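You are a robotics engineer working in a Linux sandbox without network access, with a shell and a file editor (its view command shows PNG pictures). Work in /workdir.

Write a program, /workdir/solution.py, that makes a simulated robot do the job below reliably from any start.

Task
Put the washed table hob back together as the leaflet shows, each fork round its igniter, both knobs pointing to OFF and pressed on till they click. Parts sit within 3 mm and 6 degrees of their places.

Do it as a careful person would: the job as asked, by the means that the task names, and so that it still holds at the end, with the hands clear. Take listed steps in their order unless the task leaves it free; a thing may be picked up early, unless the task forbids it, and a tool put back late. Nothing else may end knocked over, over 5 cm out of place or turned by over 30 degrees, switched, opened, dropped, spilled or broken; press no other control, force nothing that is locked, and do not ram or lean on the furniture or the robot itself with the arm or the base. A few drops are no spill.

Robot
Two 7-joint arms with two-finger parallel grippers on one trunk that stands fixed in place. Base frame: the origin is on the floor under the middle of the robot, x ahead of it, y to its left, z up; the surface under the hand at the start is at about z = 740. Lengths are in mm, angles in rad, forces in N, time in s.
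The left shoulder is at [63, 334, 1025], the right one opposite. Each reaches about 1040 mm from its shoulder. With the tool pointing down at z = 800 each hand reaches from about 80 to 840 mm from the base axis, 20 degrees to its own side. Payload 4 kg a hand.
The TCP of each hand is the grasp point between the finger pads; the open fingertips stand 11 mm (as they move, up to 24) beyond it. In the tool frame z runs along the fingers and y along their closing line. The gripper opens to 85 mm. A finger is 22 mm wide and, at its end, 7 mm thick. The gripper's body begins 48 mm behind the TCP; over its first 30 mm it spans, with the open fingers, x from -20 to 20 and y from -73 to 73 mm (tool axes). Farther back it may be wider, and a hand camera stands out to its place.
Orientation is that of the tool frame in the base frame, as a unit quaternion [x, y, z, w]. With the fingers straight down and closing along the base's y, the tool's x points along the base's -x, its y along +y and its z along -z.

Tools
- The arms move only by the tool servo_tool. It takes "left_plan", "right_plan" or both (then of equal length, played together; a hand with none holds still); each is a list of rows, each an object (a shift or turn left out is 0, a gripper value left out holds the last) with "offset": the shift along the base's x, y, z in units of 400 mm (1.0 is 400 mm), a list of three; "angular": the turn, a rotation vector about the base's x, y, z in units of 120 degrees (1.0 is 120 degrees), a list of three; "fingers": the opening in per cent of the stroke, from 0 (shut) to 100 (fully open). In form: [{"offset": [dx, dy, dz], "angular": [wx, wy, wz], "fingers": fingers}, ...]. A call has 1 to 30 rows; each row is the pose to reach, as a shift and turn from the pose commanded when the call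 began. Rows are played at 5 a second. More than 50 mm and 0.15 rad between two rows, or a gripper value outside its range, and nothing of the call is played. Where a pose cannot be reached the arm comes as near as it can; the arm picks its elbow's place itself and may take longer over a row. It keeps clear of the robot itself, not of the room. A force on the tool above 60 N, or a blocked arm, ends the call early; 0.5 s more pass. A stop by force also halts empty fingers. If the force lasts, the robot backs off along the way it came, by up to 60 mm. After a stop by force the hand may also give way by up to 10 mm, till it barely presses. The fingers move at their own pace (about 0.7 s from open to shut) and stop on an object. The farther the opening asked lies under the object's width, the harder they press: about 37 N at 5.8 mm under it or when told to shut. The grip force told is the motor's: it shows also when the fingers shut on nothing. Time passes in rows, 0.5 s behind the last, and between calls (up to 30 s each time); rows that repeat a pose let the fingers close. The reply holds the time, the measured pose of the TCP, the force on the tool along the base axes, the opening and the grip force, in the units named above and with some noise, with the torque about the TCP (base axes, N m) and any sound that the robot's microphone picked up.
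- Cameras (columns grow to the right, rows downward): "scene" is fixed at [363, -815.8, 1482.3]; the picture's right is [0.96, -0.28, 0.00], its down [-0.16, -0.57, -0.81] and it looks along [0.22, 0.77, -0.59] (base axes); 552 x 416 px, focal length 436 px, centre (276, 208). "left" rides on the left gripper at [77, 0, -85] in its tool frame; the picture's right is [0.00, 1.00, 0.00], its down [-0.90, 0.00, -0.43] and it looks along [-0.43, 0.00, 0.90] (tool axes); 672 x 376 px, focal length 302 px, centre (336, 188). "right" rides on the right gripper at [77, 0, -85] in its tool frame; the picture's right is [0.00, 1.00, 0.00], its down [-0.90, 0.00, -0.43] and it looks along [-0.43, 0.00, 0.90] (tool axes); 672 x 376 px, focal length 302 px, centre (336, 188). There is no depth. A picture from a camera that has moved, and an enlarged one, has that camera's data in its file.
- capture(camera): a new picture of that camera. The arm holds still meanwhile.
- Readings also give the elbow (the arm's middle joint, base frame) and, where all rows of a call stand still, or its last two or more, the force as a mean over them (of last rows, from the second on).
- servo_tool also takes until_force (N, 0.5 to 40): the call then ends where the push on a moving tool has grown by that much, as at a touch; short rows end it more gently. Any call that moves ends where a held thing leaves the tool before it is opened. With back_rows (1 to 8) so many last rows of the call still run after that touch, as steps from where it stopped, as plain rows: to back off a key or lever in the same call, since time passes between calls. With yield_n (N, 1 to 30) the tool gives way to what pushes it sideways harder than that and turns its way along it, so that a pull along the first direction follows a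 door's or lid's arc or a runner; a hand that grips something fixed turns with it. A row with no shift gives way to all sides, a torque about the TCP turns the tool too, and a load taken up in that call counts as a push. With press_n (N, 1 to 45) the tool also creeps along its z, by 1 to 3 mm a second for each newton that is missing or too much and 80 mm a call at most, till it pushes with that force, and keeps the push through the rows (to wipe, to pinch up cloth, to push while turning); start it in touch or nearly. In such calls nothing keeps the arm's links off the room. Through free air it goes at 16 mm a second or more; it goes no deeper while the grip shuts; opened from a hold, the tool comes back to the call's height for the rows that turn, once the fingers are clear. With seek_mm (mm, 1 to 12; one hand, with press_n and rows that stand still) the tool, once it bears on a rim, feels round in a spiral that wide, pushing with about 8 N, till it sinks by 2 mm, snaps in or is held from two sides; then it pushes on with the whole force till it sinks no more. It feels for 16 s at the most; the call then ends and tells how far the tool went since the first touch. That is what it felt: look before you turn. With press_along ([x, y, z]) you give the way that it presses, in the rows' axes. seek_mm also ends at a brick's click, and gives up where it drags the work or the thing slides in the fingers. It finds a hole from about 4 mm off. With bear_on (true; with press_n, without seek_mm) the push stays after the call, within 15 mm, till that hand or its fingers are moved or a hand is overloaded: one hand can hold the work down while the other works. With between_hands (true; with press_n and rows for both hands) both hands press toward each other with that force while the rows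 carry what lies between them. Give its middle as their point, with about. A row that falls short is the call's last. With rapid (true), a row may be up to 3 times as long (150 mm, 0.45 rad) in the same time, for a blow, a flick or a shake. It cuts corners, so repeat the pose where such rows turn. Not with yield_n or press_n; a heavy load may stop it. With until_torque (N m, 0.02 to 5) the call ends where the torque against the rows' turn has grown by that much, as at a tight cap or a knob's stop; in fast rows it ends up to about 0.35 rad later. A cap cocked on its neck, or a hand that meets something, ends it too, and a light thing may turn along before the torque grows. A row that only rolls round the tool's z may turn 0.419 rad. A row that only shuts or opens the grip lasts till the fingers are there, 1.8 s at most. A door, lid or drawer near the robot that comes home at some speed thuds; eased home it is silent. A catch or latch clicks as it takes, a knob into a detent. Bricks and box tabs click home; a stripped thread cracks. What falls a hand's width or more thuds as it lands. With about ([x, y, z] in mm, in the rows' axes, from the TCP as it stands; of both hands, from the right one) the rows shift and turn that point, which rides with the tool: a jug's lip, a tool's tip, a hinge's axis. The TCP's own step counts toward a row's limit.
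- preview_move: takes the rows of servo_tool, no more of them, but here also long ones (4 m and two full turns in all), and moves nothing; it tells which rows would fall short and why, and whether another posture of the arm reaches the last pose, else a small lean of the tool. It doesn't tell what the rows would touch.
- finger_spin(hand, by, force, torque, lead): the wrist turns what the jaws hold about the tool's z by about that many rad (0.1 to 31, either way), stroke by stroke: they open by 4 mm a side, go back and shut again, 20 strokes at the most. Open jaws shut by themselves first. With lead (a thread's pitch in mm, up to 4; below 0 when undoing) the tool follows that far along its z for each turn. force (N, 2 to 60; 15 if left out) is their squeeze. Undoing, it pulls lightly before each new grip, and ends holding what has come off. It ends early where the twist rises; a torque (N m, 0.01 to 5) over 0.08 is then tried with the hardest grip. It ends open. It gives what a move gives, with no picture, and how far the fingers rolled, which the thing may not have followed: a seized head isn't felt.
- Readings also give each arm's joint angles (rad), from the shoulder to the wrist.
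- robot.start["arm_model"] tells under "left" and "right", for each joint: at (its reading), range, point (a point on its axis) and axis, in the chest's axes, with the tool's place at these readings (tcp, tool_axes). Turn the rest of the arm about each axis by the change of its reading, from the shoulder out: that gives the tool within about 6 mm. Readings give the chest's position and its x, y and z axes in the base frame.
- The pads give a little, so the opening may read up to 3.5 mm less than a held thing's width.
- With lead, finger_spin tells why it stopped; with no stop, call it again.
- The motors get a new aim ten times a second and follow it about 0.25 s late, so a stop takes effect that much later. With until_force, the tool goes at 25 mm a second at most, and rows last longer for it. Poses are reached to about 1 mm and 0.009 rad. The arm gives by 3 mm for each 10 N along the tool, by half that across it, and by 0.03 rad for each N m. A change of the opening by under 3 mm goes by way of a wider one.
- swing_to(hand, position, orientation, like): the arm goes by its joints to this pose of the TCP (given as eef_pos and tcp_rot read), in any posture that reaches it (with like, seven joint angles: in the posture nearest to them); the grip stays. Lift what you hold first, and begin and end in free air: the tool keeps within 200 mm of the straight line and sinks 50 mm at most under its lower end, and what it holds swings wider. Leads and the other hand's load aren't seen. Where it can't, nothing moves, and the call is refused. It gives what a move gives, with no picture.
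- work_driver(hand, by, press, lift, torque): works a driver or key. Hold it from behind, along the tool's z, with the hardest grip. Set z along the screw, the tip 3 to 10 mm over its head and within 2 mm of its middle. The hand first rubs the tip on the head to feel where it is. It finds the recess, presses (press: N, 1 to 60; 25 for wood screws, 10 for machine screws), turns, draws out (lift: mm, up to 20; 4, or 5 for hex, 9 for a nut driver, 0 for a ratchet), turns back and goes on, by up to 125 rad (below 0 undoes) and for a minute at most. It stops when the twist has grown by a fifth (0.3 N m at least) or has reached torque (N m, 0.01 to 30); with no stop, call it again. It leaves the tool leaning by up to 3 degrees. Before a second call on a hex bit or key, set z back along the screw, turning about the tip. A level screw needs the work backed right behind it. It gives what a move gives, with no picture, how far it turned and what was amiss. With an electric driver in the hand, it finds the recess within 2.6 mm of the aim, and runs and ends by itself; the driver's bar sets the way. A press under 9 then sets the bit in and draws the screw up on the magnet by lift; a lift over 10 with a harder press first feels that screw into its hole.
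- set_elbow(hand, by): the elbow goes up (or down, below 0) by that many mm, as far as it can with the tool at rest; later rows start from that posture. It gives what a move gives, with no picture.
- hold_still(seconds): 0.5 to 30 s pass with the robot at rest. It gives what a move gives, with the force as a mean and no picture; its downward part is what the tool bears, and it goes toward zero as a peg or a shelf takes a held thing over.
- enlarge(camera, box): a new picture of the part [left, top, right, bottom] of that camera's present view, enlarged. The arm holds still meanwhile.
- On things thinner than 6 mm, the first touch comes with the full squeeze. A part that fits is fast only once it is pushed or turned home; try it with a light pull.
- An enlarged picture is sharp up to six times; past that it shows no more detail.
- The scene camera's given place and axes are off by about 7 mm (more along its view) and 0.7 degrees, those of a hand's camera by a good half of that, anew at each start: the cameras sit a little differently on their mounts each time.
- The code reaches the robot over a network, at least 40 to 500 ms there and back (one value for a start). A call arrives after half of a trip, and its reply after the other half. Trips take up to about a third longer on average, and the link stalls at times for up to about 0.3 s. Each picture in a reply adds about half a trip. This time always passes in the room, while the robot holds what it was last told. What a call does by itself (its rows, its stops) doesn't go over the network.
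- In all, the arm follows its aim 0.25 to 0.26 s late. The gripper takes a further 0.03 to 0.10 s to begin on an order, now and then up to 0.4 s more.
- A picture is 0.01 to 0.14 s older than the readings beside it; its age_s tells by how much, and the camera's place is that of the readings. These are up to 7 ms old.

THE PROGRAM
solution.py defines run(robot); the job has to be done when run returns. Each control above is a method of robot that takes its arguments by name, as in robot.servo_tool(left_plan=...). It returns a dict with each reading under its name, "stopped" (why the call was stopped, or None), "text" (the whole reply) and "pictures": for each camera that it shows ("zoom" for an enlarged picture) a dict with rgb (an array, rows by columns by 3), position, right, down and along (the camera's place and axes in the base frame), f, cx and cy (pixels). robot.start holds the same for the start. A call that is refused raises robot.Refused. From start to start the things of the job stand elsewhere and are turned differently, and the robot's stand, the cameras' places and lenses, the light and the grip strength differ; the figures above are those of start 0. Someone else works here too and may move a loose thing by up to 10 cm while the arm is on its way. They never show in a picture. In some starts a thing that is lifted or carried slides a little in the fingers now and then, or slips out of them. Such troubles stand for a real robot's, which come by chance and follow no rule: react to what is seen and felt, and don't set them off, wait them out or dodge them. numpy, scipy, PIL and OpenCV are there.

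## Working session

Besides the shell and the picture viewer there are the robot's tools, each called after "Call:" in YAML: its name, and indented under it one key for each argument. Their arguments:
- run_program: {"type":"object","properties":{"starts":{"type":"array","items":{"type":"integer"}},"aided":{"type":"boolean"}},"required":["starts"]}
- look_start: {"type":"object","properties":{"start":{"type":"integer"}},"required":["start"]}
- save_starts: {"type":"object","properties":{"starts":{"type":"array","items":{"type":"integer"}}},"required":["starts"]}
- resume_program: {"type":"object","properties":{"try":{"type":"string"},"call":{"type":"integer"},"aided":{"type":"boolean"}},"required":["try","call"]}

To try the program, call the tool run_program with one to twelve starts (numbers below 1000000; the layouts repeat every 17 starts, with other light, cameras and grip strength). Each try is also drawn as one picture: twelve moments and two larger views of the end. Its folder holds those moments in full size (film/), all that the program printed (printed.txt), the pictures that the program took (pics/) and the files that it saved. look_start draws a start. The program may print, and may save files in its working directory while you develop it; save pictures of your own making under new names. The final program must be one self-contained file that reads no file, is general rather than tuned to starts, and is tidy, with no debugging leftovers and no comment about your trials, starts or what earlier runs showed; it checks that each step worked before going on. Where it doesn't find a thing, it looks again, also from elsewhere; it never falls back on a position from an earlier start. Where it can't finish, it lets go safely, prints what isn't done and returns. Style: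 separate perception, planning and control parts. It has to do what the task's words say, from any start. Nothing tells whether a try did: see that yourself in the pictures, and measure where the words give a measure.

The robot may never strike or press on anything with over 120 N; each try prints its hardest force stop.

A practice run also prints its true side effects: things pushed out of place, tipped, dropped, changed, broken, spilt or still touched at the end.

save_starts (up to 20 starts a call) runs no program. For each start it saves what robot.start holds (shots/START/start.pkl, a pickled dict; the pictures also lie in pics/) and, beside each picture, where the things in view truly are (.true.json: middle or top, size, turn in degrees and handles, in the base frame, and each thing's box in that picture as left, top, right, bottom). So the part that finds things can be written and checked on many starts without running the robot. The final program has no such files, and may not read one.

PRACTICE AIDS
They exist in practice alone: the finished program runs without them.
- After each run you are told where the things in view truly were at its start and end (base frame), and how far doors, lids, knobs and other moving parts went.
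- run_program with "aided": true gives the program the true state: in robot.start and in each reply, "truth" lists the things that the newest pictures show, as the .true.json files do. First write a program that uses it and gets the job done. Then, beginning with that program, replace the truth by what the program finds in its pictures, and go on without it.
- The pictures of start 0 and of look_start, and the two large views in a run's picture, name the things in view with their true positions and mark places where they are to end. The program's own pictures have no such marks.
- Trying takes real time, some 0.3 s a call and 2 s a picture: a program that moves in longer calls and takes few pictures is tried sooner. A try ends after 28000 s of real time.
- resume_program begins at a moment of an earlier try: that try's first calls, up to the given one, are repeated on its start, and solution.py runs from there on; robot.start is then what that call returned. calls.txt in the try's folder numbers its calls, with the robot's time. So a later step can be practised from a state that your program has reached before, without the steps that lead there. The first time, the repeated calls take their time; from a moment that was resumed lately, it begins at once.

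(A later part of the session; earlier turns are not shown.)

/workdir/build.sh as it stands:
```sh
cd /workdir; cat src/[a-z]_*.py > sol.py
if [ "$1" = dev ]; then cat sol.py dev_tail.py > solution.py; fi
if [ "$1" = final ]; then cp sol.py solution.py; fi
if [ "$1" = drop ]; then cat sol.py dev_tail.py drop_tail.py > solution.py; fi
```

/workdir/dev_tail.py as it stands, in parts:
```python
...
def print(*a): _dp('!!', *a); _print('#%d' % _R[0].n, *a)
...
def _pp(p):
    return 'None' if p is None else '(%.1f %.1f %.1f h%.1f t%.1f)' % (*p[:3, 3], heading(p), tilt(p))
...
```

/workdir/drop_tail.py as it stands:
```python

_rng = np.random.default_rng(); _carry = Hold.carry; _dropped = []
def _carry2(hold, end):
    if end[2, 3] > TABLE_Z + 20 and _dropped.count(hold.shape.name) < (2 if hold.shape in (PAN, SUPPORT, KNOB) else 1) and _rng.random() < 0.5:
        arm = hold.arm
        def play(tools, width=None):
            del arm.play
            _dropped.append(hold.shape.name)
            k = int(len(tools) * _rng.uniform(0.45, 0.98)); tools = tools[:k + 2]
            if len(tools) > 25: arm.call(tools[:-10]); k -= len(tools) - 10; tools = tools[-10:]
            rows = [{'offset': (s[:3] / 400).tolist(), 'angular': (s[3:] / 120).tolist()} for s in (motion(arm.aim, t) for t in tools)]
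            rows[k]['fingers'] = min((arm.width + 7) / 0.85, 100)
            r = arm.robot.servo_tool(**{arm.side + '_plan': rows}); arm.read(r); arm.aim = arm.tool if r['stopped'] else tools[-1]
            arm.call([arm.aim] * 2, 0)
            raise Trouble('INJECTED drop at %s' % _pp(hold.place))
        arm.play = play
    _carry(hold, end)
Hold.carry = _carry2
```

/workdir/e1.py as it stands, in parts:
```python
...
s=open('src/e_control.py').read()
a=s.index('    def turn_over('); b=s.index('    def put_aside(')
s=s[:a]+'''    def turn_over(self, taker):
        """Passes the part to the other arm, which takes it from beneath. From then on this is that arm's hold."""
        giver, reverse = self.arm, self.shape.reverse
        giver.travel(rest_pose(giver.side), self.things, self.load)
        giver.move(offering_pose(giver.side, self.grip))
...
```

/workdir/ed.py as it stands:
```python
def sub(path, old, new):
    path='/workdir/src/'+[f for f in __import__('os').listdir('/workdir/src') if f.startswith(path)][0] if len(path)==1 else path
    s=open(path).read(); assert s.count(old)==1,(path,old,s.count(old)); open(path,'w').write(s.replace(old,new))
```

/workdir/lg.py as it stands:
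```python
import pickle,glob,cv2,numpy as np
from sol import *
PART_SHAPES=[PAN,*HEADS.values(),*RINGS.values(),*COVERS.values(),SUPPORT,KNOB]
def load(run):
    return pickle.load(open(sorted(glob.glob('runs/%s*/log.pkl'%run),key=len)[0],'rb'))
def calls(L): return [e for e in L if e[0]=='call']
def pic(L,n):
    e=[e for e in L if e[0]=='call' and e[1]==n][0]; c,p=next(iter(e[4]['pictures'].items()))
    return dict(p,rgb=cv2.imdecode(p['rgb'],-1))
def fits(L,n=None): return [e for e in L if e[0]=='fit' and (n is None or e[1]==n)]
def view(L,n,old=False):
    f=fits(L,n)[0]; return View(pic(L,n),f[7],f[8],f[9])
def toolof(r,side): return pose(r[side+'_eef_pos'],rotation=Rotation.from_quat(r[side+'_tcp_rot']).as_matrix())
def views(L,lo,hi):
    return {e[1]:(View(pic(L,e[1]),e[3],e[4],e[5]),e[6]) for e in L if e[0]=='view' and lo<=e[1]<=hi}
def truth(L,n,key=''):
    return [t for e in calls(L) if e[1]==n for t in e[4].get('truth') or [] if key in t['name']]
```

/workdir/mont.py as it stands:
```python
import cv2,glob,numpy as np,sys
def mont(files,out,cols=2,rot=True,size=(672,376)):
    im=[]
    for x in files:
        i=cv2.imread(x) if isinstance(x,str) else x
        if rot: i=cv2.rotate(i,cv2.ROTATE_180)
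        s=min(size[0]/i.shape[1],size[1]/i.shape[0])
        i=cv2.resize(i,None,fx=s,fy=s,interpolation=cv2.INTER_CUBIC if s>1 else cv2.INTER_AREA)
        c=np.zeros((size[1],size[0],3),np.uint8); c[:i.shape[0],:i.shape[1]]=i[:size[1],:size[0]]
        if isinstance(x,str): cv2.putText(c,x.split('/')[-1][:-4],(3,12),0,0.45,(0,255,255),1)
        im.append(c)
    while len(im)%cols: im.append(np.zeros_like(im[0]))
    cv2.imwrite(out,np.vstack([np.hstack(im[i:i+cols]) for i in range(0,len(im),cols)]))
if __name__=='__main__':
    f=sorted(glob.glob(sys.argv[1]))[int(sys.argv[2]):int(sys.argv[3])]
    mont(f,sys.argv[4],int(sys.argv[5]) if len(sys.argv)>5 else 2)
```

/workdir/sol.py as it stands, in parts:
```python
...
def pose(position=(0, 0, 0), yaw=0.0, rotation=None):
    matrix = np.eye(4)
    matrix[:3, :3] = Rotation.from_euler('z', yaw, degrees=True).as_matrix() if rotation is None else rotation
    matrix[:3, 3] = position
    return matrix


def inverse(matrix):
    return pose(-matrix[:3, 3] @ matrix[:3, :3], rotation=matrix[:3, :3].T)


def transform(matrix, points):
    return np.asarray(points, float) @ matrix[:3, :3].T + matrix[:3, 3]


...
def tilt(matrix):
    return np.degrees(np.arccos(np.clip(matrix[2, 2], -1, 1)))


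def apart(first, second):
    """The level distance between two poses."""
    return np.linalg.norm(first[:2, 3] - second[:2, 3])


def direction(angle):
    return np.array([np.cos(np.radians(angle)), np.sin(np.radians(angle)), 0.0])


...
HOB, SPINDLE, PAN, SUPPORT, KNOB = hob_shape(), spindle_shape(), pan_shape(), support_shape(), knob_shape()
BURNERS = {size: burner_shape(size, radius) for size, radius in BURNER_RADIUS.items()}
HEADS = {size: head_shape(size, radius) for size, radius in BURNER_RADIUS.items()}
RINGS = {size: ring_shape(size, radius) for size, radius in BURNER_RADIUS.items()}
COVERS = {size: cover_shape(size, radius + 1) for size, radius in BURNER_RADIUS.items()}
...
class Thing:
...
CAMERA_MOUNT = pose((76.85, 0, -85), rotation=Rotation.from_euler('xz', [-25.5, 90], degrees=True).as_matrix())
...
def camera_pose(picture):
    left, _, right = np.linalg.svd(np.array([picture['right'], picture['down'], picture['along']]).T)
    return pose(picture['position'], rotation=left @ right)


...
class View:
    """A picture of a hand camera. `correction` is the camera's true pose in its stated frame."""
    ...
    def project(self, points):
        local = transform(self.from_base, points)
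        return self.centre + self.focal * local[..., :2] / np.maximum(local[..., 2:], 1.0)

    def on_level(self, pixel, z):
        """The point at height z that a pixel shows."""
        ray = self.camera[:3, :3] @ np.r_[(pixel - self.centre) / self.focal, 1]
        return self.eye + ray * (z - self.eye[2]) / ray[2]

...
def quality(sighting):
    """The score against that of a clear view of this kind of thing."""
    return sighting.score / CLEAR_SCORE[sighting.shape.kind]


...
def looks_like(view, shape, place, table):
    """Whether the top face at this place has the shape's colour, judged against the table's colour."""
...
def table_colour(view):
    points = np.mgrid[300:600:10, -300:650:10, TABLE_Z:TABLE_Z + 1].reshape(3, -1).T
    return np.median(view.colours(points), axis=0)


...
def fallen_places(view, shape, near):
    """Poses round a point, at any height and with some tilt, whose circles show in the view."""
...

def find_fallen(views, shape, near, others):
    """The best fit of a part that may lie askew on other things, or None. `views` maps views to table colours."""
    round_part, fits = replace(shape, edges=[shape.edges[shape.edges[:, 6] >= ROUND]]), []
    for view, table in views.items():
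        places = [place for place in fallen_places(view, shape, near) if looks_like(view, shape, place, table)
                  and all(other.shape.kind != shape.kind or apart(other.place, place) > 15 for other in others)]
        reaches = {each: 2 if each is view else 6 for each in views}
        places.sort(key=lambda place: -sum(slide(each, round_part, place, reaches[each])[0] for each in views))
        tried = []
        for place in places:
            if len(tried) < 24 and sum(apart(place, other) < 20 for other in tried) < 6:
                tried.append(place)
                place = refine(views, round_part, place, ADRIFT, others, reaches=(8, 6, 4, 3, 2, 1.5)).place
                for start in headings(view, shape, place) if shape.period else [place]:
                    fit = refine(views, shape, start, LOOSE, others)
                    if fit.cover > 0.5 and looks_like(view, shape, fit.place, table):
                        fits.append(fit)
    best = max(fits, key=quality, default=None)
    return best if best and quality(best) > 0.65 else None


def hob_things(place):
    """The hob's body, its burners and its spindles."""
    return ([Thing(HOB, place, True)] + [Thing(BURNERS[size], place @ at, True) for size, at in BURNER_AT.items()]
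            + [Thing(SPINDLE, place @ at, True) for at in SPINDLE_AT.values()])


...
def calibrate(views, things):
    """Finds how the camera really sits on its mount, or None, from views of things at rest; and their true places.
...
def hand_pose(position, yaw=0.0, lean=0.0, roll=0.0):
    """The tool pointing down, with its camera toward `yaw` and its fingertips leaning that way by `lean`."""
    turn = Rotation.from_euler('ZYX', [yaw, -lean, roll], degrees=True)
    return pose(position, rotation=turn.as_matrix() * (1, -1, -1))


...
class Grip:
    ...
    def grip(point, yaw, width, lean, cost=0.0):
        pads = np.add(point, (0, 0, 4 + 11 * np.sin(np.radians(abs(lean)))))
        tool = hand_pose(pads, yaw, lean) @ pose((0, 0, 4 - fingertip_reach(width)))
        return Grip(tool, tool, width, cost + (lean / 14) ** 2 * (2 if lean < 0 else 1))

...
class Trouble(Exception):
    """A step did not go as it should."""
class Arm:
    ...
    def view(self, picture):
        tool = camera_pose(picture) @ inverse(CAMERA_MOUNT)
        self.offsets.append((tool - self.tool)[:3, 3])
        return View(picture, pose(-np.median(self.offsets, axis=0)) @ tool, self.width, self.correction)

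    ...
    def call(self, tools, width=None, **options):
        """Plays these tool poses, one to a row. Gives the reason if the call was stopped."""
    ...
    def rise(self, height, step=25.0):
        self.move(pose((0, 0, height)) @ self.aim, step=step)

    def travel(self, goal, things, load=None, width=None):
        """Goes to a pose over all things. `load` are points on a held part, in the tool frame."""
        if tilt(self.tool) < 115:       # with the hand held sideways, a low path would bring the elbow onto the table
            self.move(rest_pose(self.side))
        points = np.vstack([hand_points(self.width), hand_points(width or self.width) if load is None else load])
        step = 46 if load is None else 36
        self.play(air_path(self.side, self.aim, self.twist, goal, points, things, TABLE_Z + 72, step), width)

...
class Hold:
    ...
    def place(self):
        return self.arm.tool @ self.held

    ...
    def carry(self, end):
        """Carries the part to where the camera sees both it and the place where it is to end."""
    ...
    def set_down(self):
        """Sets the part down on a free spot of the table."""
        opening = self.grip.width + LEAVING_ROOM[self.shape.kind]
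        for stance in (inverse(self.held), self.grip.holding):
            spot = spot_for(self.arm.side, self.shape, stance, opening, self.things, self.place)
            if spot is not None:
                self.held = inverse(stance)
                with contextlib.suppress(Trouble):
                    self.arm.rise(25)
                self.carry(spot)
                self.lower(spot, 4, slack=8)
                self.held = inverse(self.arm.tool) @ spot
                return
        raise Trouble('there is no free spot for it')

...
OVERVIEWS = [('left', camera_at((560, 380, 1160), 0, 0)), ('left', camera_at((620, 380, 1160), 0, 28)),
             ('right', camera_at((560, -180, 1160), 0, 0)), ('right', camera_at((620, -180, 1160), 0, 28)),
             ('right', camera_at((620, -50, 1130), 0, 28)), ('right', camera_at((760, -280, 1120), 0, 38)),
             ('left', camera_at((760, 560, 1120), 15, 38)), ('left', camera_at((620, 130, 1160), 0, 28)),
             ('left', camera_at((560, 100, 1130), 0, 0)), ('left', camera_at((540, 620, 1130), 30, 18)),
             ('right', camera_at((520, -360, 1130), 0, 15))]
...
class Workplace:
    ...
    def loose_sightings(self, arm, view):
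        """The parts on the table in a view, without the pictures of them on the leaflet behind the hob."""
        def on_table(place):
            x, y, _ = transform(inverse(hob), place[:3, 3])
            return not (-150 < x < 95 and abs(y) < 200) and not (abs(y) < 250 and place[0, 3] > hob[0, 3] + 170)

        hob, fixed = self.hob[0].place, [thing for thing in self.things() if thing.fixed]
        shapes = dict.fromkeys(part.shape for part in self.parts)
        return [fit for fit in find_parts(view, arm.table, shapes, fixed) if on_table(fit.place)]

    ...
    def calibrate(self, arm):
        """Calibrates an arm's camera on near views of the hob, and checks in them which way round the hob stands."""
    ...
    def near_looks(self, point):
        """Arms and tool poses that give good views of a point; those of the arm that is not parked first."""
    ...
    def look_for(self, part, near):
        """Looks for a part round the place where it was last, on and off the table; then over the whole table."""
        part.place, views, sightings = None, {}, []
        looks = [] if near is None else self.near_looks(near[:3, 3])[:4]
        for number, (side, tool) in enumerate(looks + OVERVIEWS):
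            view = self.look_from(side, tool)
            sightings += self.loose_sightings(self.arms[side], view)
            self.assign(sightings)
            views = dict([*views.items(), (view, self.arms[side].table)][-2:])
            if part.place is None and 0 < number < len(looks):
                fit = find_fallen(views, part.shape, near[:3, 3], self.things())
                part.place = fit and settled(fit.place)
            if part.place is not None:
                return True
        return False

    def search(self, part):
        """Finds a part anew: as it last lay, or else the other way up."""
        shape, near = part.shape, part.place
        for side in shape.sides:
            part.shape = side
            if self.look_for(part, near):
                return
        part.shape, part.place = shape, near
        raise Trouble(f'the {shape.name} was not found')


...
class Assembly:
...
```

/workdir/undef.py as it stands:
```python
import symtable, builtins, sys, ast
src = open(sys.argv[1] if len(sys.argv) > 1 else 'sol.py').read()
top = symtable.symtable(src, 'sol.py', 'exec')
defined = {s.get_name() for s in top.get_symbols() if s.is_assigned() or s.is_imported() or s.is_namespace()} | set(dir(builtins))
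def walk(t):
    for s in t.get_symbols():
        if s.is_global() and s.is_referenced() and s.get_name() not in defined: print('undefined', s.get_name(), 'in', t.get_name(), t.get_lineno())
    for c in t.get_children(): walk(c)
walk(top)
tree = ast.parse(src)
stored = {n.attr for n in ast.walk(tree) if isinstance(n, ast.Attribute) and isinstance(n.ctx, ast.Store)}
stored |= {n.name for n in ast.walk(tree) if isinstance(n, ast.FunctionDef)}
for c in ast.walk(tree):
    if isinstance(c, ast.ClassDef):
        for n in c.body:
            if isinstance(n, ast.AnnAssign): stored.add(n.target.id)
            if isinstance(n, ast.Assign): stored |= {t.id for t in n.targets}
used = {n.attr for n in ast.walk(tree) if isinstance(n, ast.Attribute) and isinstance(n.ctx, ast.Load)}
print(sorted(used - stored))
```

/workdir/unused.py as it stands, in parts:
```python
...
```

View /workdir/v/a.png

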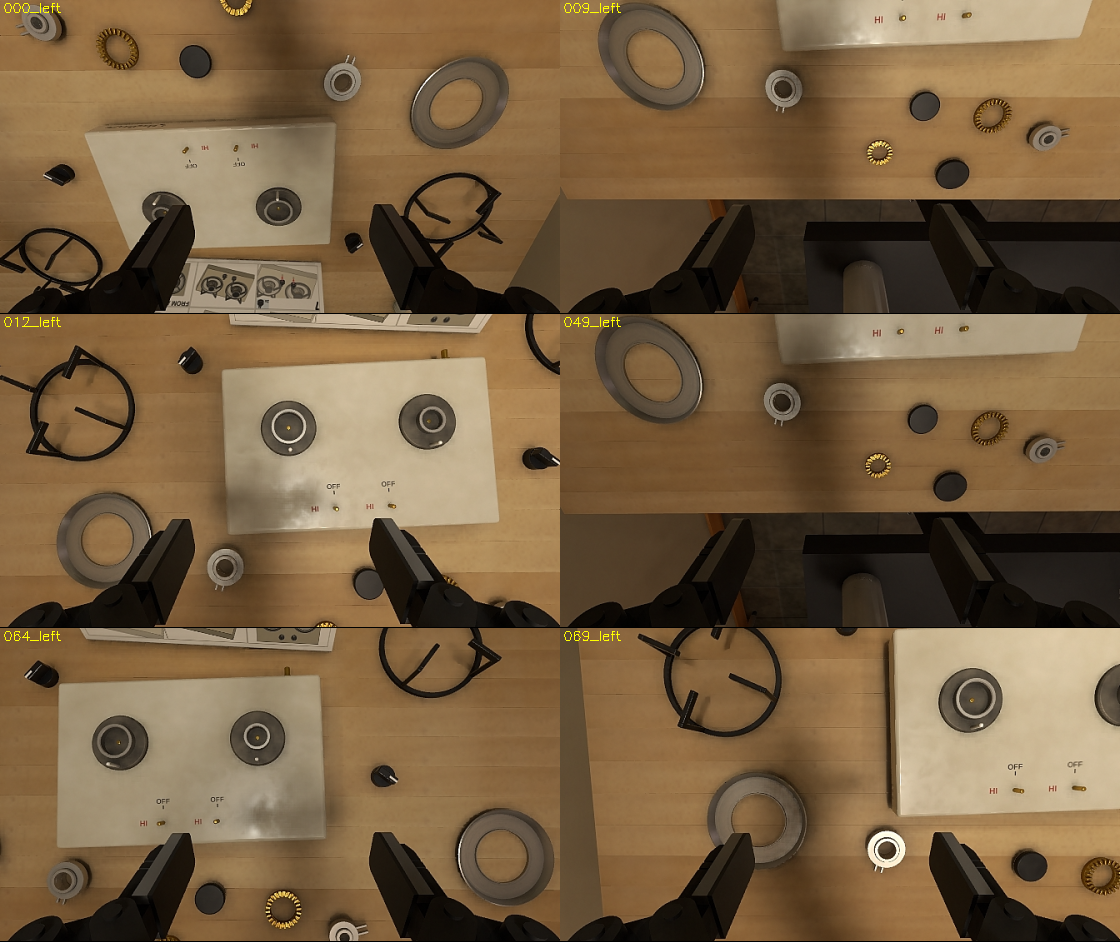

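```bash
cd /workdir && cat > fv.py <<'E'
from lg import *
import json
def file_view(f,corr=np.eye(4),width=85):
    j=json.load(open(f[:-4]+'.json')); p=dict(j,rgb=cv2.imread(f)[:,:,::-1].copy())
    return View(p,camera_pose(p)@inverse(CAMERA_MOUNT),width,corr)
E
python3 - <<'E'
from fv import *
for f in sorted(glob.glob('runs/035_start75/pics/*.png')):
    n=int(f.split('/')[-1][:3])
    if 120<=n<=225:
        v=file_view(f); print(f.split('/')[-1][:-4],v.eye.round(),v.project(np.array([690,310,812.])).round(),end=' | ')
E
```

```text
121_left [780.  95. 916.] [-147.  302.] | 124_left [780.  94. 972.] [-12. 238.] | 126_left [511. 199. 903.] [-1020. -1497.] | 143_left [ 435.  187. 1079.] [106. -36.] | 145_left [ 526.  152. 1069.] [  15. -122.] | 148_left [ 470.  280. 1070.] [ 652. -145.] | 152_left [ 398.   94. 1069.] [174. 325.] | 155_left [ 562.  380. 1160.] [ 420. -123.] | 157_left [ 622.  381. 1160.] [398. 141.] | 161_right [ 560. -183. 1162.] [-233. -118.] | 164_right [ 621. -181. 1160.] [-87. 140.] | 166_right [ 620.  -51. 1130.] [ -4. 134.] | 168_right [ 761. -281. 1121.] [-287.  333.] | 173_left [ 760.  559. 1120.] [583. 408.] | 175_left [ 619.  128. 1161.] [181. 143.] | 177_left [ 560.  100. 1132.] [  68. -137.] | 179_left [ 540.  619. 1130.] [660. 174.] | 184_right [ 520. -359. 1132.] [-381.  -51.] | 186_right [ 434.  186. 1082.] [486. -97.] | 188_right [ 492.  267. 1071.] [ 578. -256.] | 193_left [566.  18. 875.] [-250.  130.] | 195_left [ 503.   90. 1079.] [ 18. 116.] | 197_left [ 591.   42. 1069.] [-7. 99.] | 200_left [ 551.  178. 1069.] [ 456. -359.] | 203_left [ 456.    2. 1069.] [291. 364.] | 206_left [ 563.  381. 1160.] [ 419. -124.] | 208_left [ 622.  380. 1160.] [397. 140.] | 212_right [ 561. -180. 1162.] [-230. -126.] | 214_right [ 621. -179. 1161.]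 [-81. 140.] | 216_right [ 620.  -50. 1132.] [  1. 134.] | 219_right [ 760. -280. 1123.] [-279.  325.] | 223_left [ 761.  561. 1120.] [584. 408.] | 225_left [ 620.  132. 1160.] [181. 141.] | 
```

```bash
cd /workdir && python3 - <<'E'
from mont import mont
d='runs/035_start75/pics/'
mont([d+x+'.png' for x in ('126_left','143_left','157_left','193_left')],'v/a.png',2,rot=False,size=(600,336))
E
```

```text
(no output)
```

View /workdir/v/a.png

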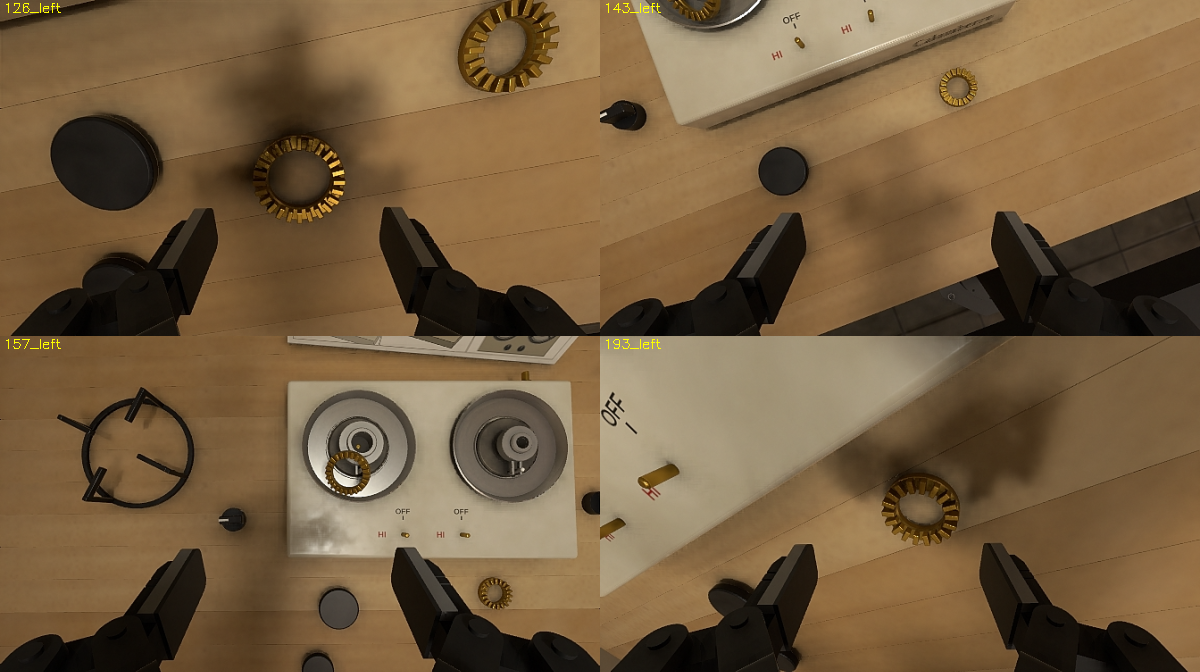

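```bash
cd /workdir && python3 - <<'E'
from ed import sub
sub('e', """                    self.arm.rise(25)
                self.carry(spot)
""", """                    self.arm.rise(25)
                if self.arm.width < 1:
                    raise Trouble('it has slipped out')
                self.carry(spot)
""")
sub('c', """    for view, table in views.items():
        places = [place for place in fallen_places(view, shape, near) if looks_like(view, shape, place, table)
                  and all(other.shape.kind != shape.kind or apart(other.place, place) > 15 for other in others)]
""", """    for view, table in views.items():
        places = [place for place in fallen_places(view, shape, near)
                  if looks_like(view, shape, place, table) and not mistaken(view, shape, place, others)]
""")
sub('c', """                    if fit.cover > 0.5 and looks_like(view, shape, fit.place, table):
                        fits.append(fit)
    best = max(fits, key=quality, default=None)
""", """                    if fit.cover > 0.5 and looks_like(view, shape, fit.place, table):
                        fits.append(fit)
    fits = [fit for fit in fits if not all(mistaken(view, shape, fit.place, others) for view in views)]
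    best = max(fits, key=quality, default=None)
""")
sub('c', """def find_fallen(views""", """def mistaken(view, shape, place, others):
    \"\"\"Whether another part of the same kind stands on the line of sight to this place.\"\"\"
    pixel = view.project(place[:3, 3])
    spots = [other.place[:3, 3] for other in others if other.shape.kind == shape.kind]
    return any(np.linalg.norm(view.on_level(pixel, spot[2]) - spot) < 20 for spot in spots)


def find_fallen(views""")
sub('f', '''        """Looks for a part round the place where it was last, on and off the table; then over the whole table."""
        part.place, views, sightings = None, {}, []
        looks = [] if near is None else self.near_looks(near[:3, 3])[:4]
        for number, (side, tool) in enumerate(looks + OVERVIEWS):
''', '''        """Looks for a part round a place, on and off the table; or, given no place, all over the table."""
        part.place, views, sightings = None, {}, []
        for side, tool in OVERVIEWS if near is None else self.near_looks(near[:3, 3])[:4]:
''')
sub('f', "            if part.place is None and 0 < number < len(looks):", "            if part.place is None and near is not None and len(views) > 1:")
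sub('f', '''        """Finds a part anew: as it last lay, or else the other way up."""
        shape, near = part.shape, part.place
        for side in shape.sides:
            part.shape = side
            if self.look_for(part, near):
                return
        part.shape, part.place = shape, near
''', '''        """Finds a part anew: round its last place, on the table or on the hob; as it last lay, or overturned."""
        shape, last = part.shape, part.place
        burners = [burner.place for burner in self.hob[1:3] if last is None or apart(burner.place, last) > 60]
        for side, near in itertools.product(shape.sides, [last, None, *burners]):
            part.shape = side
            if self.look_for(part, near):
                return
        part.shape, part.place = shape, last
''')
E
cp sol.py sol_v3.py; sh build.sh; python3 undef.py | grep undefined
cat > t47.py <<'E'
from fv import *
import sol_v3, sol, time
d='runs/035_start75/pics/'
H=pose(np.r_[np.array([693,199])+17.7*direction(-1)[:2],740],-1)
hob=hob_things(H)
def things(M):
    h=M.hob_things(H); T=M.Thing
    return h+[T(M.PAN,pose((712,301,790)),True),T(M.PAN,pose((710,97,790)),True),T(M.HEADS['large'],pose((712,301,797),179),True),T(M.HEADS['small'],pose((709,97,797),179),True),
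      T(M.RINGS['small'],pose((498,86,740))),T(M.COVERS['large'],pose((479,324,740))),T(M.COVERS['small'],pose((388,356,740))),T(M.KNOB,pose((614,483,740))),T(M.KNOB,pose((634,-74,740)))]
names=sorted(x.split('/')[-1][:-4] for x in glob.glob(d+'*.png'))
corr={}
for side in ('left','right'):
    vs=[file_view(d+n+'.png') for n in names if n.endswith(side) and int(n[:3])<50]
    ts=hob_things(H)+[Thing(s,pose((x,y,740))) for s,x,y in ((PAN,467,638),(PAN,444,-140),(COVERS['large'],479,324),(COVERS['small'],388,356))]
    corr[side]=calibrate(vs,ts); print(side,None if corr[side] is None else corr[side][:3,3].round(1),ts[0].place[:3,3].round(1))
tab={s:table_colour(file_view(d+'000_%s.png'%s)) for s in corr}
V=lambda n:(file_view(d+n+'.png',corr[n[4:]]),tab[n[4:]])
for pair,near,rev in ((('186_right','188_right'),(435,187,770),1),(('143_left','145_left'),(435,187,770),1),(('157_left','175_left'),(712,301,790),0),(('157_left','175_left'),(710,97,790),1)):
    for M in (sol_v3,sol):
        sh=M.RINGS['large'].reverse if rev else M.RINGS['large']
        f=M.find_fallen(dict(map(V,pair)),sh,np.array(near,float),things(M))
        print(pair,sh.name,M.__name__,f and (round(quality(f),2),f.place[:3,3].round(),round(tilt(f.place))),flush=True)
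E
timeout 500 python3 t47.py
```

```text
left [ 1.1  1.4 -1. ] [712.  199.1 740. ]
right [-0.1 -1.2 -0.4] [711.5 198.6 740. ]
('186_right', '188_right') overturned large flame ring sol_v3 (np.float64(0.74), array([503.,  89., 734.]), 20)
('186_right', '188_right') overturned large flame ring sol None
('143_left', '145_left') overturned large flame ring sol_v3 None
('143_left', '145_left') overturned large flame ring sol None
('157_left', '175_left') large flame ring sol_v3 (np.float64(0.83), array([677., 317., 808.]), 28)
('157_left', '175_left') large flame ring sol (np.float64(0.83), array([677., 317., 808.]), 28)
('157_left', '175_left') overturned large flame ring sol_v3 None
('157_left', '175_left') overturned large flame ring sol None
```

```bash
cd /workdir && sh build.sh dev && python3 -c "import solution"
```

```text
(no output)
```

Call:
run_program:
  starts: [75]
  aided: true

```text
start 75: the program ran to its end; ended at 422 s after 256 calls; force stops 0; side effects: none; picture: runs/036_start75/film.png
truly, at the start (base frame, mm): table hob middle [693.0, 199.0, 780.0], turned -91.0 degrees; drip pan middle [467.0, 638.0, 745.0], turned 117.0 degrees; large burner head middle [474.0, 417.0, 751.0], turned -88.0 degrees; large flame ring middle [445.0, 211.0, 745.0], turned -71.0 degrees; large flame cover middle [479.0, 324.0, 747.0], turned -134.0 degrees; pan support middle [719.0, 634.0, 770.0], turned 108.0 degrees; drip pan middle [444.0, -140.0, 745.0], turned -76.0 degrees; small burner head middle [407.0, 84.0, 751.0], turned -134.0 degrees; small flame ring middle [498.0, 86.0, 745.0], turned -38.0 degrees; small flame cover middle [388.0, 356.0, 747.0], turned -117.0 degrees; pan support middle [844.0, -194.0, 770.0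], turned 48.0 degrees; hob knob middle [614.0, 483.0, 754.0], turned 2.0 degrees; hob knob middle [634.0, -74.0, 754.0], turned -90.0 degrees
truly, at the end (base frame, mm): table hob middle [693.0, 199.0, 780.0], turned -91.0 degrees; drip pan middle [712.0, 301.0, 795.0], turned 71.0 degrees; large burner head middle [707.0, 301.0, 808.0], turned -91.0 degrees; large flame ring middle [713.0, 300.0, 821.0], turned -45.0 degrees; large flame cover middle [714.0, 300.0, 828.0], turned -119.0 degrees; pan support middle [712.0, 302.0, 820.0], turned 0.0 degrees; drip pan middle [710.0, 97.0, 795.0], turned -34.0 degrees; small burner head middle [702.0, 97.0, 808.0], turned -90.0 degrees; small flame cover middle [710.0, 97.0, 828.0], turned -57.0 degrees; pan support middle [710.0, 96.0, 820.0], turned 89.0 degrees; hob knob middle [592.0, 240.0, 806.0], turned -91.0 degrees; hob knob middle [591.0, 160.0, 806.0], turned -91.0 degrees
#256 The hob is put together.
#256 robot 422s real 527s
```

```bash
cd /workdir && cat > x_lost_tail.py <<'E'

_todo = []
_run3 = run
def run(robot):
    y = [t for t in robot.start['truth'] if t['name'] == 'table hob'][0]['centre'][1]
    _todo[:] = ['large flame ring', 'small flame cover'] if abs(y - 199) < 6 else ['small burner head', 'large flame cover'] if abs(y - 134) < 6 else ['small flame ring', 'hob knob']
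    _run3(robot)
_seat = Assembly.seat
def _seat2(job, hold, end, step, size):
    if hold.shape.name in _todo:
        _todo.remove(hold.shape.name); arm = hold.arm
        arm.rise(15); arm.call([arm.aim] * 3, hold.grip.width + 15); arm.rise(20)
        print('LET GO', hold.shape.name, _pp(hold.place))
        arm.travel(hand_pose((430, 150 if arm.side == 'left' else -50, 850), -20 if arm.side == 'left' else 30), hold.things)
        hold.lifted = False
        raise Trouble('lost on purpose')
    return _seat(job, hold, end, step, size)
Assembly.seat = _seat2
E
cat sol.py dev_tail.py x_lost_tail.py > solution.py; python3 -c "import solution"
```

```text
(no output)
```

Call:
run_program:
  starts: [7,9,11]
  aided: true

```text
start 7: the program ran to its end; ended at 1443 s after 570 calls; force stops 0; side effects: none; picture: runs/037_start7/film.png
truly, at the start (base frame, mm): table hob middle [693.0, 199.0, 780.0], turned -91.0 degrees; drip pan middle [467.0, 638.0, 745.0], turned 117.0 degrees; large burner head middle [473.0, 417.0, 751.0], turned -88.0 degrees; large flame ring middle [445.0, 211.0, 745.0], turned -71.0 degrees; large flame cover middle [479.0, 324.0, 747.0], turned -133.0 degrees; pan support middle [719.0, 634.0, 770.0], turned 108.0 degrees; drip pan middle [444.0, -139.0, 745.0], turned -76.0 degrees; small burner head middle [407.0, 84.0, 751.0], turned -134.0 degrees; small flame ring middle [498.0, 86.0, 745.0], turned -38.0 degrees; small flame cover middle [388.0, 357.0, 747.0], turned -117.0 degrees; pan support middle [844.0, -194.0, 770.0], turned 48.0 degrees; hob knob middle [613.0, 483.0, 754.0], turned 2.0 degrees; hob knob middle [634.0, -74.0, 754.0], turned -90.0 degrees
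truly, at the end (base frame, mm): table hob middle [693.0, 199.0, 780.0], turned -91.0 degrees; drip pan middle [712.0, 301.0, 795.0], turned 71.0 degrees; large burner head middle [707.0, 301.0, 808.0], turned -91.0 degrees; large flame ring middle [712.0, 300.0, 821.0], turned 89.0 degrees; large flame cover middle [712.0, 300.0, 828.0], turned -179.0 degrees; pan support middle [712.0, 300.0, 820.0], turned -1.0 degrees; drip pan middle [710.0, 97.0, 795.0], turned -34.0 degrees; small burner head middle [702.0, 97.0, 808.0], turned -90.0 degrees; small flame cover middle [711.0, 97.0, 828.0], turned 176.0 degrees; pan support middle [710.0, 97.0, 820.0], turned 89.0 degrees; hob knob middle [592.0, 240.0, 806.0], turned -90.0 degrees; hob knob middle [591.0, 160.0, 806.0], turned -90.0 degrees
#114 LET GO large flame ring (684.7 301.5 876.6 h-0.3 t0.1)
#117 large flame ring: lost on purpose
#162    search large flame ring (677.2 301.6 807.5 h3.3 t31.9)
#249 LET GO small flame cover (686.6 111.6 881.0 h-30.5 t0.2)
#252 small flame cover: lost on purpose
#299    search small flame cover (899.6 71.6 770.2 h0.6 t24.8)
#355    search small flame cover (912.7 68.4 776.1 h5.1 t31.9)
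#409    search small flame cover (644.9 153.1 789.4 h-0.7 t10.4)
#415    search small flame cover (644.7 152.6 789.1 h1.5 t11.4)
#570 The hob is put together.
#570 robot 1442s real 1809s

start 9: the program ran to its end; ended at 1183 s after 588 calls; force stops 0; side effects: none; picture: runs/037_start9/film.png
truly, at the start (base frame, mm): table hob middle [713.0, 133.0, 780.0], turned -89.0 degrees; drip pan middle [509.0, 616.0, 745.0], turned 52.0 degrees; large burner head middle [595.0, 410.0, 751.0], turned -179.0 degrees; large flame ring middle [494.0, 276.0, 745.0], turned 80.0 degrees; large flame cover middle [385.0, 381.0, 747.0], turned -68.0 degrees; pan support middle [805.0, 561.0, 770.0], turned -110.0 degrees; drip pan middle [560.0, -248.0, 745.0], turned -172.0 degrees; small burner head middle [417.0, -113.0, 751.0], turned -69.0 degrees; small flame ring middle [417.0, 187.0, 745.0], turned -7.0 degrees; small flame cover middle [453.0, 90.0, 747.0], turned -105.0 degrees; pan support middle [821.0, -192.0, 770.0], turned -178.0 degrees; hob knob middle [537.0, 141.0, 754.0], turned -168.0 degrees; hob knob middle [532.0, 34.0, 754.0], turned -74.0 degrees
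truly, at the end (base frame, mm): table hob middle [713.0, 134.0, 780.0], turned -89.0 degrees; drip pan middle [729.0, 236.0, 795.0], turned 5.0 degrees; large burner head middle [723.0, 235.0, 808.0], turned -88.0 degrees; large flame ring middle [729.0, 236.0, 821.0], turned 77.0 degrees; large flame cover middle [729.0, 235.0, 828.0], turned 165.0 degrees; pan support middle [729.0, 237.0, 820.0], turned -179.0 degrees; drip pan middle [733.0, 33.0, 795.0], turned 177.0 degrees; small burner head middle [725.0, 32.0, 808.0], turned -90.0 degrees; small flame ring middle [734.0, 32.0, 821.0], turned 61.0 degrees; small flame cover middle [734.0, 32.0, 828.0], turned -110.0 degrees; pan support middle [733.0, 32.0, 820.0], turned -179.0 degrees; hob knob middle [610.0, 171.0, 806.0], turned -89.0 degrees; hob knob middle [612.0, 91.0, 806.0], turned -89.0 degrees
#38    search drip pan (508.8 616.1 740.0 h0.0 t0.0)
#60    search drip pan (521.6 -158.4 740.0 h0.0 t0.0)
#105 LET GO small burner head (708.1 37.6 867.3 h-178.6 t0.2)
#108 small burner head: lost on purpose
#153    search small burner head (708.5 52.4 793.9 h-10.2 t4.7)
#167 small burner head: the arm does not reach its pose
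#171    search small burner head (524.2 -101.9 740.0 h-168.1 t0.0)
#249 LET GO large flame cover (702.2 228.7 881.8 h16.6 t0.2)
#252 large flame cover: lost on purpose
#354    search overturned large flame cover (645.2 203.2 793.8 h-0.0 t6.5)
#397 overturned large flame cover: stopped in row 11 (left hand): the held thing left the tool; the commanded pose is now the measured one
#403    search overturned large flame cover (412.0 229.7 740.0 h-0.0 t0.0)
#462 small flame cover: stopped in row 7 (left hand): the held thing left the tool; the commanded pose is now the measured one
#466    search small flame cover (474.2 98.6 740.0 h0.0 t0.0)
#588 The hob is put together.
#588 robot 1183s real 1579s

start 11: the program ran to its end; ended at 723 s after 385 calls; force stops 0; side effects: none; picture: runs/037_start11/film.png
truly, at the start (base frame, mm): table hob middle [686.0, 91.0, 780.0], turned -95.0 degrees; drip pan middle [399.0, 514.0, 745.0], turned 144.0 degrees; large burner head middle [359.0, 229.0, 751.0], turned -93.0 degrees; large flame ring middle [474.0, 267.0, 745.0], turned -60.0 degrees; large flame cover middle [430.0, 131.0, 747.0], turned 98.0 degrees; pan support middle [665.0, 444.0, 770.0], turned -78.0 degrees; drip pan middle [498.0, -309.0, 745.0], turned 150.0 degrees; small burner head middle [424.0, 26.0, 751.0], turned -70.0 degrees; small flame ring middle [338.0, 123.0, 745.0], turned 8.0 degrees; small flame cover middle [361.0, -79.0, 747.0], turned -96.0 degrees; pan support middle [761.0, -265.0, 770.0], turned -86.0 degrees; hob knob middle [410.0, 365.0, 754.0], turned 174.0 degrees; hob knob middle [484.0, -134.0, 754.0], turned -75.0 degrees
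truly, at the end (base frame, mm): table hob middle [686.0, 91.0, 780.0], turned -95.0 degrees; drip pan middle [713.0, 192.0, 795.0], turned 80.0 degrees; large burner head middle [707.0, 192.0, 808.0], turned -95.0 degrees; large flame cover middle [712.0, 191.0, 828.0], turned 128.0 degrees; pan support middle [713.0, 192.0, 820.0], turned -95.0 degrees; drip pan middle [695.0, -11.0, 795.0], turned 178.0 degrees; small burner head middle [687.0, -11.0, 808.0], turned -96.0 degrees; small flame cover middle [697.0, -13.0, 828.0], turned -65.0 degrees; pan support middle [695.0, -12.0, 820.0], turned -94.0 degrees; hob knob middle [588.0, 139.0, 806.0], turned -94.0 degrees; hob knob middle [581.0, 59.0, 806.0], turned -95.0 degrees
#139 LET GO small flame ring (668.5 -20.4 875.9 h15.2 t0.2)
#142 small flame ring: lost on purpose
#148    search small flame ring (647.9 -18.3 806.2 h1.5 t38.1)
#158 small flame ring: stopped in row 12 (left hand): the held thing left the tool; the commanded pose is now the measured one
#164    search small flame ring (623.2 -63.6 794.0 h3.9 t14.6)
#292 LET GO hob knob (560.0 141.3 853.2 h-4.6 t0.1)
#295 hob knob: lost on purpose
#301    search hob knob (562.1 141.2 790.0 h-3.6 t0.9)
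#385 The hob is put together.
#385 robot 723s real 969s
```

```bash
cd /workdir && grep -n "small flame cover" runs/037_start11/dev.txt | grep -v "^.*overturned" | cut -c1-150 | tail -12; grep -A3 "inspect    locate   small flame cover" runs/037_start11/dev.txt | grep misfit; grep calib runs/037_start11/dev.txt; grep "small flame ring" runs/037_start11/dev.txt | grep -E "sight_base|inspect " | tail -4 | cut -c1-150; grep -n "fallen" runs/037_start7/dev.txt | grep -v None | cut -c1-120; python3 - <<'E'
from lg import *
L=load('037_start11')
last=None
for e in calls(L):
    t=[(t['name'][6:],t['centre']) for t in e[4].get('truth') or [] if t['name'] in('small flame cover',)]
    if t and t!=last and e[1]>200: print(e[1],t); last=t
E
```

```text
288:   #323 review     locate   small flame cover q0.89 c1.00 d[-0.3 0.3 0.0] r[0.0 0.0 -0.0] (696.9 -12.4 821.0 h-36.0 t0.0)
303:   #323 review     locate   small flame cover q0.80 c1.00 d[-0.4 0.5 0.0] r[0.0 0.0 0.0] (696.8 -12.2 821.0 h-36.0 t0.0)
318:   #323 review     locate   small flame cover q0.79 c0.73 d[-0.4 -0.1 0.0] r[0.0 0.0 -0.0] (696.8 -12.8 821.0 h-36.0 t0.0)
333:   #323 review     locate   small flame cover q0.86 c1.00 d[-1.0 -4.3 0.0] r[0.0 0.0 0.0] (696.9 -12.4 821.0 h-34.5 t0.0)
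348:   #323 review     locate   small flame cover q0.78 c1.00 d[-1.1 -4.0 0.0] r[0.0 0.0 -0.0] (696.7 -12.1 821.0 h-34.5 t0.0)
363:   #323 review     locate   small flame cover q0.77 c0.74 d[-1.1 -4.5 0.0] r[0.0 0.0 0.0] (696.7 -12.6 821.0 h-34.5 t0.0)
376:   #331 inspect    locate   small flame cover q1.01 c1.00 d[-0.3 0.2 0.0] r[0.0 0.0 -0.0] (696.9 -12.5 821.0 h-36.0 t0.0)
377:   #331 inspect    refine   small flame cover q0.98 c1.00 d[0.1 -0.0 -0.5] r[-0.1 -0.8 -0.0] (697.1 -12.5 820.5 h-36.0 t0.8)
380:   => inspect small flame cover True
423:   #375 inspect    locate   small flame cover q0.98 c1.00 d[-0.0 -0.1 0.0] r[0.0 0.0 0.0] (696.9 -12.6 821.0 h-36.0 t0.0)
424:   #375 inspect    refine   small flame cover q0.98 c1.00 d[0.1 0.1 -0.7] r[-0.1 -0.8 -0.0] (697.0 -12.5 820.3 h-36.0 t0.8)
427:   => inspect small flame cover True
      misfit inspect [ 0.68  0.    0.   -0.  ]
      misfit inspect [ 0.41  0.   -0.16  0.37]
      misfit inspect [ 0.53  0.    0.   -0.  ]
      misfit inspect [ 0.6   0.   -0.05  0.13]
      misfit inspect [ 0.54  0.    0.   -0.  ]
      misfit inspect [ 0.55  0.   -0.16  0.21]
57s calib right [-2.7 -1.  -2.6] [-0.03  0.28  0.24] (704.3 89.7 740.0 h-4.7 t0.0)
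84s calib left [-4.7  4.3 -1.5] [-0.5   0.44  0.04] (704.4 89.6 740.0 h-4.6 t0.0)
   #212 inspect    locate   small flame ring  q1.01 c1.00 d[-0.0 0.2 0.0] r[0.0 0.0 -0.1] (695.9 -12.1 816.0 h-25.0 t0.0)
   #212 inspect    refine   small flame ring  q1.05 c0.91 d[-0.0 0.2 -0.8] r[0.2 -0.9 -0.1] (695.8 -11.9 815.2 h-25.1 t1.0)
   => inspect small flame ring True
   #237 sight_base locate   small flame ring  q1.10 c0.79 d[0.1 -0.0 0.0] r[0.0 0.0 -0.3] (696.0 -12.1 816.0 h-25.3 t0.0)
66:      fallen [158, 162] q0.84 c1.00 (677.2 301.6 807.5 h3.3 t31.9)
190:      fallen [297, 299] q0.69 c0.54 (899.6 71.6 770.2 h0.6 t24.8)
200:      fallen [351, 355] q0.84 c0.63 (912.7 68.4 776.1 h5.1 t31.9)
208:      fallen [407, 409] q0.90 c0.99 (644.9 153.1 789.4 h-0.7 t10.4)
212:      fallen [413, 415] q0.90 c0.99 (644.7 152.6 789.1 h1.5 t11.4)
201 [('flame cover', [361.0, -79.0, 747.0])]
235 [('flame cover', [361.0, -79.0, 773.0])]
236 [('flame cover', [672.0, 4.0, 852.0])]
238 [('flame cover', [695.0, -11.0, 853.0])]
239 [('flame cover', [695.0, -13.0, 844.0])]
240 [('flame cover', [697.0, -12.0, 828.0])]
242 [('flame cover', [697.0, -13.0, 828.0])]
```

```bash
cd /workdir && python3 - <<'E'
from ed import sub
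sub('c', '''def mistaken(view, shape, place, others):
    """Whether another part of the same kind stands on the line of sight to this place."""
    pixel = view.project(place[:3, 3])
    spots = [other.place[:3, 3] for other in others if other.shape.kind == shape.kind]
    return any(np.linalg.norm(view.on_level(pixel, spot[2]) - spot) < 20 for spot in spots)
''', '''def at_leaflet(place, hob):
    """Whether a place lies behind the hob, where the leaflet shows pictures of the parts."""
    return abs(transform(inverse(hob), place[:3, 3])[1]) < 250 and place[0, 3] > hob[0, 3] + 170


def mistaken(view, shape, place, others):
    """Whether the line of sight to a place leads to the leaflet, or to another part of the same kind."""
    pixel, hob = view.project(place[:3, 3]), next(other.place for other in others if other.shape is HOB)
    spots = [other.place[:3, 3] for other in others if other.shape.kind == shape.kind]
    return at_leaflet(place, hob) or any(np.linalg.norm(view.on_level(pixel, spot[2]) - spot) < 20 for spot in spots)
''')
sub('f', '''        """The parts on the table in a view, without the pictures of them on the leaflet behind the hob."""
''', '''        """The parts on the table in a view."""
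''')
sub('f', "and not (abs(y) < 250 and place[0, 3] > hob[0, 3] + 170)", "and not at_leaflet(place, hob)")
E
sh build.sh; python3 undef.py | grep undefined; awk 'length>120' sol.py
cat > t48.py <<'E'
from lg import *
import sys
SH={s.name:s for b in PART_SHAPES for s in b.sides}; SH.update({s.name:s for s in (HOB,SPINDLE,*BURNERS.values())})
for run in sys.argv[1:]:
    L=load(run)
    for e in L:
        if e[0]=='fallen' and e[5]:
            vs=views(L,min(e[1]),max(e[1])); V=dict(vs[n] for n in e[1])
            f=find_fallen(V,SH[e[2]],e[3],[Thing(SH[n],p) for n,p in e[4]])
            print(run,e[1],e[2],e[5][0][:3,3].round(),'->',f and (f.place[:3,3].round(),round(quality(f),2)),flush=True)
E
timeout 560 python3 t48.py 037_start7 037_start9 037_start11 031_start52 031_start56 031_start57 031_start61
```

```text
037_start7 [158, 162] large flame ring [677. 302. 807.] -> (array([677., 302., 807.]), np.float64(0.84))
037_start7 [297, 299] small flame cover [900.  72. 770.] -> None
037_start7 [351, 355] small flame cover [913.  68. 776.] -> None
037_start7 [407, 409] small flame cover [645. 153. 789.] -> (array([645., 153., 789.]), np.float64(0.9))
037_start7 [413, 415] small flame cover [645. 153. 789.] -> (array([645., 153., 789.]), np.float64(0.9))
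037_start9 [149, 153] small burner head [709.  52. 794.] -> (array([708.,  53., 794.]), np.float64(0.89))
037_start9 [350, 354] overturned large flame cover [645. 203. 794.] -> (array([645., 203., 794.]), np.float64(0.94))
037_start11 [146, 148] small flame ring [648. -18. 806.] -> (array([648., -18., 806.]), np.float64(1.17))
037_start11 [162, 164] small flame ring [623. -64. 794.] -> (array([623., -64., 794.]), np.float64(0.97))
037_start11 [299, 301] hob knob [562. 141. 790.] -> (array([562., 141., 790.]), np.float64(0.98))
031_start57 [208, 210] small flame cover [642. -10. 820.] -> (array([642., -10., 820.]), np.float64(1.09))
```

```bash
cd /workdir && sh build.sh final && python3 -c "import solution" && python3 unused.py; grep -nE "open\(|pickle|truth|_dp|start [0-9]" solution.py; rm -rf src_v4; cp -r src src_v4; cp solution.py final_v4.py; md5sum solution.py
```

```text
['__post_init__', 'set', 'break', 'run']
89ad1988390feffb18d3a54fec190c8b  solution.py
```

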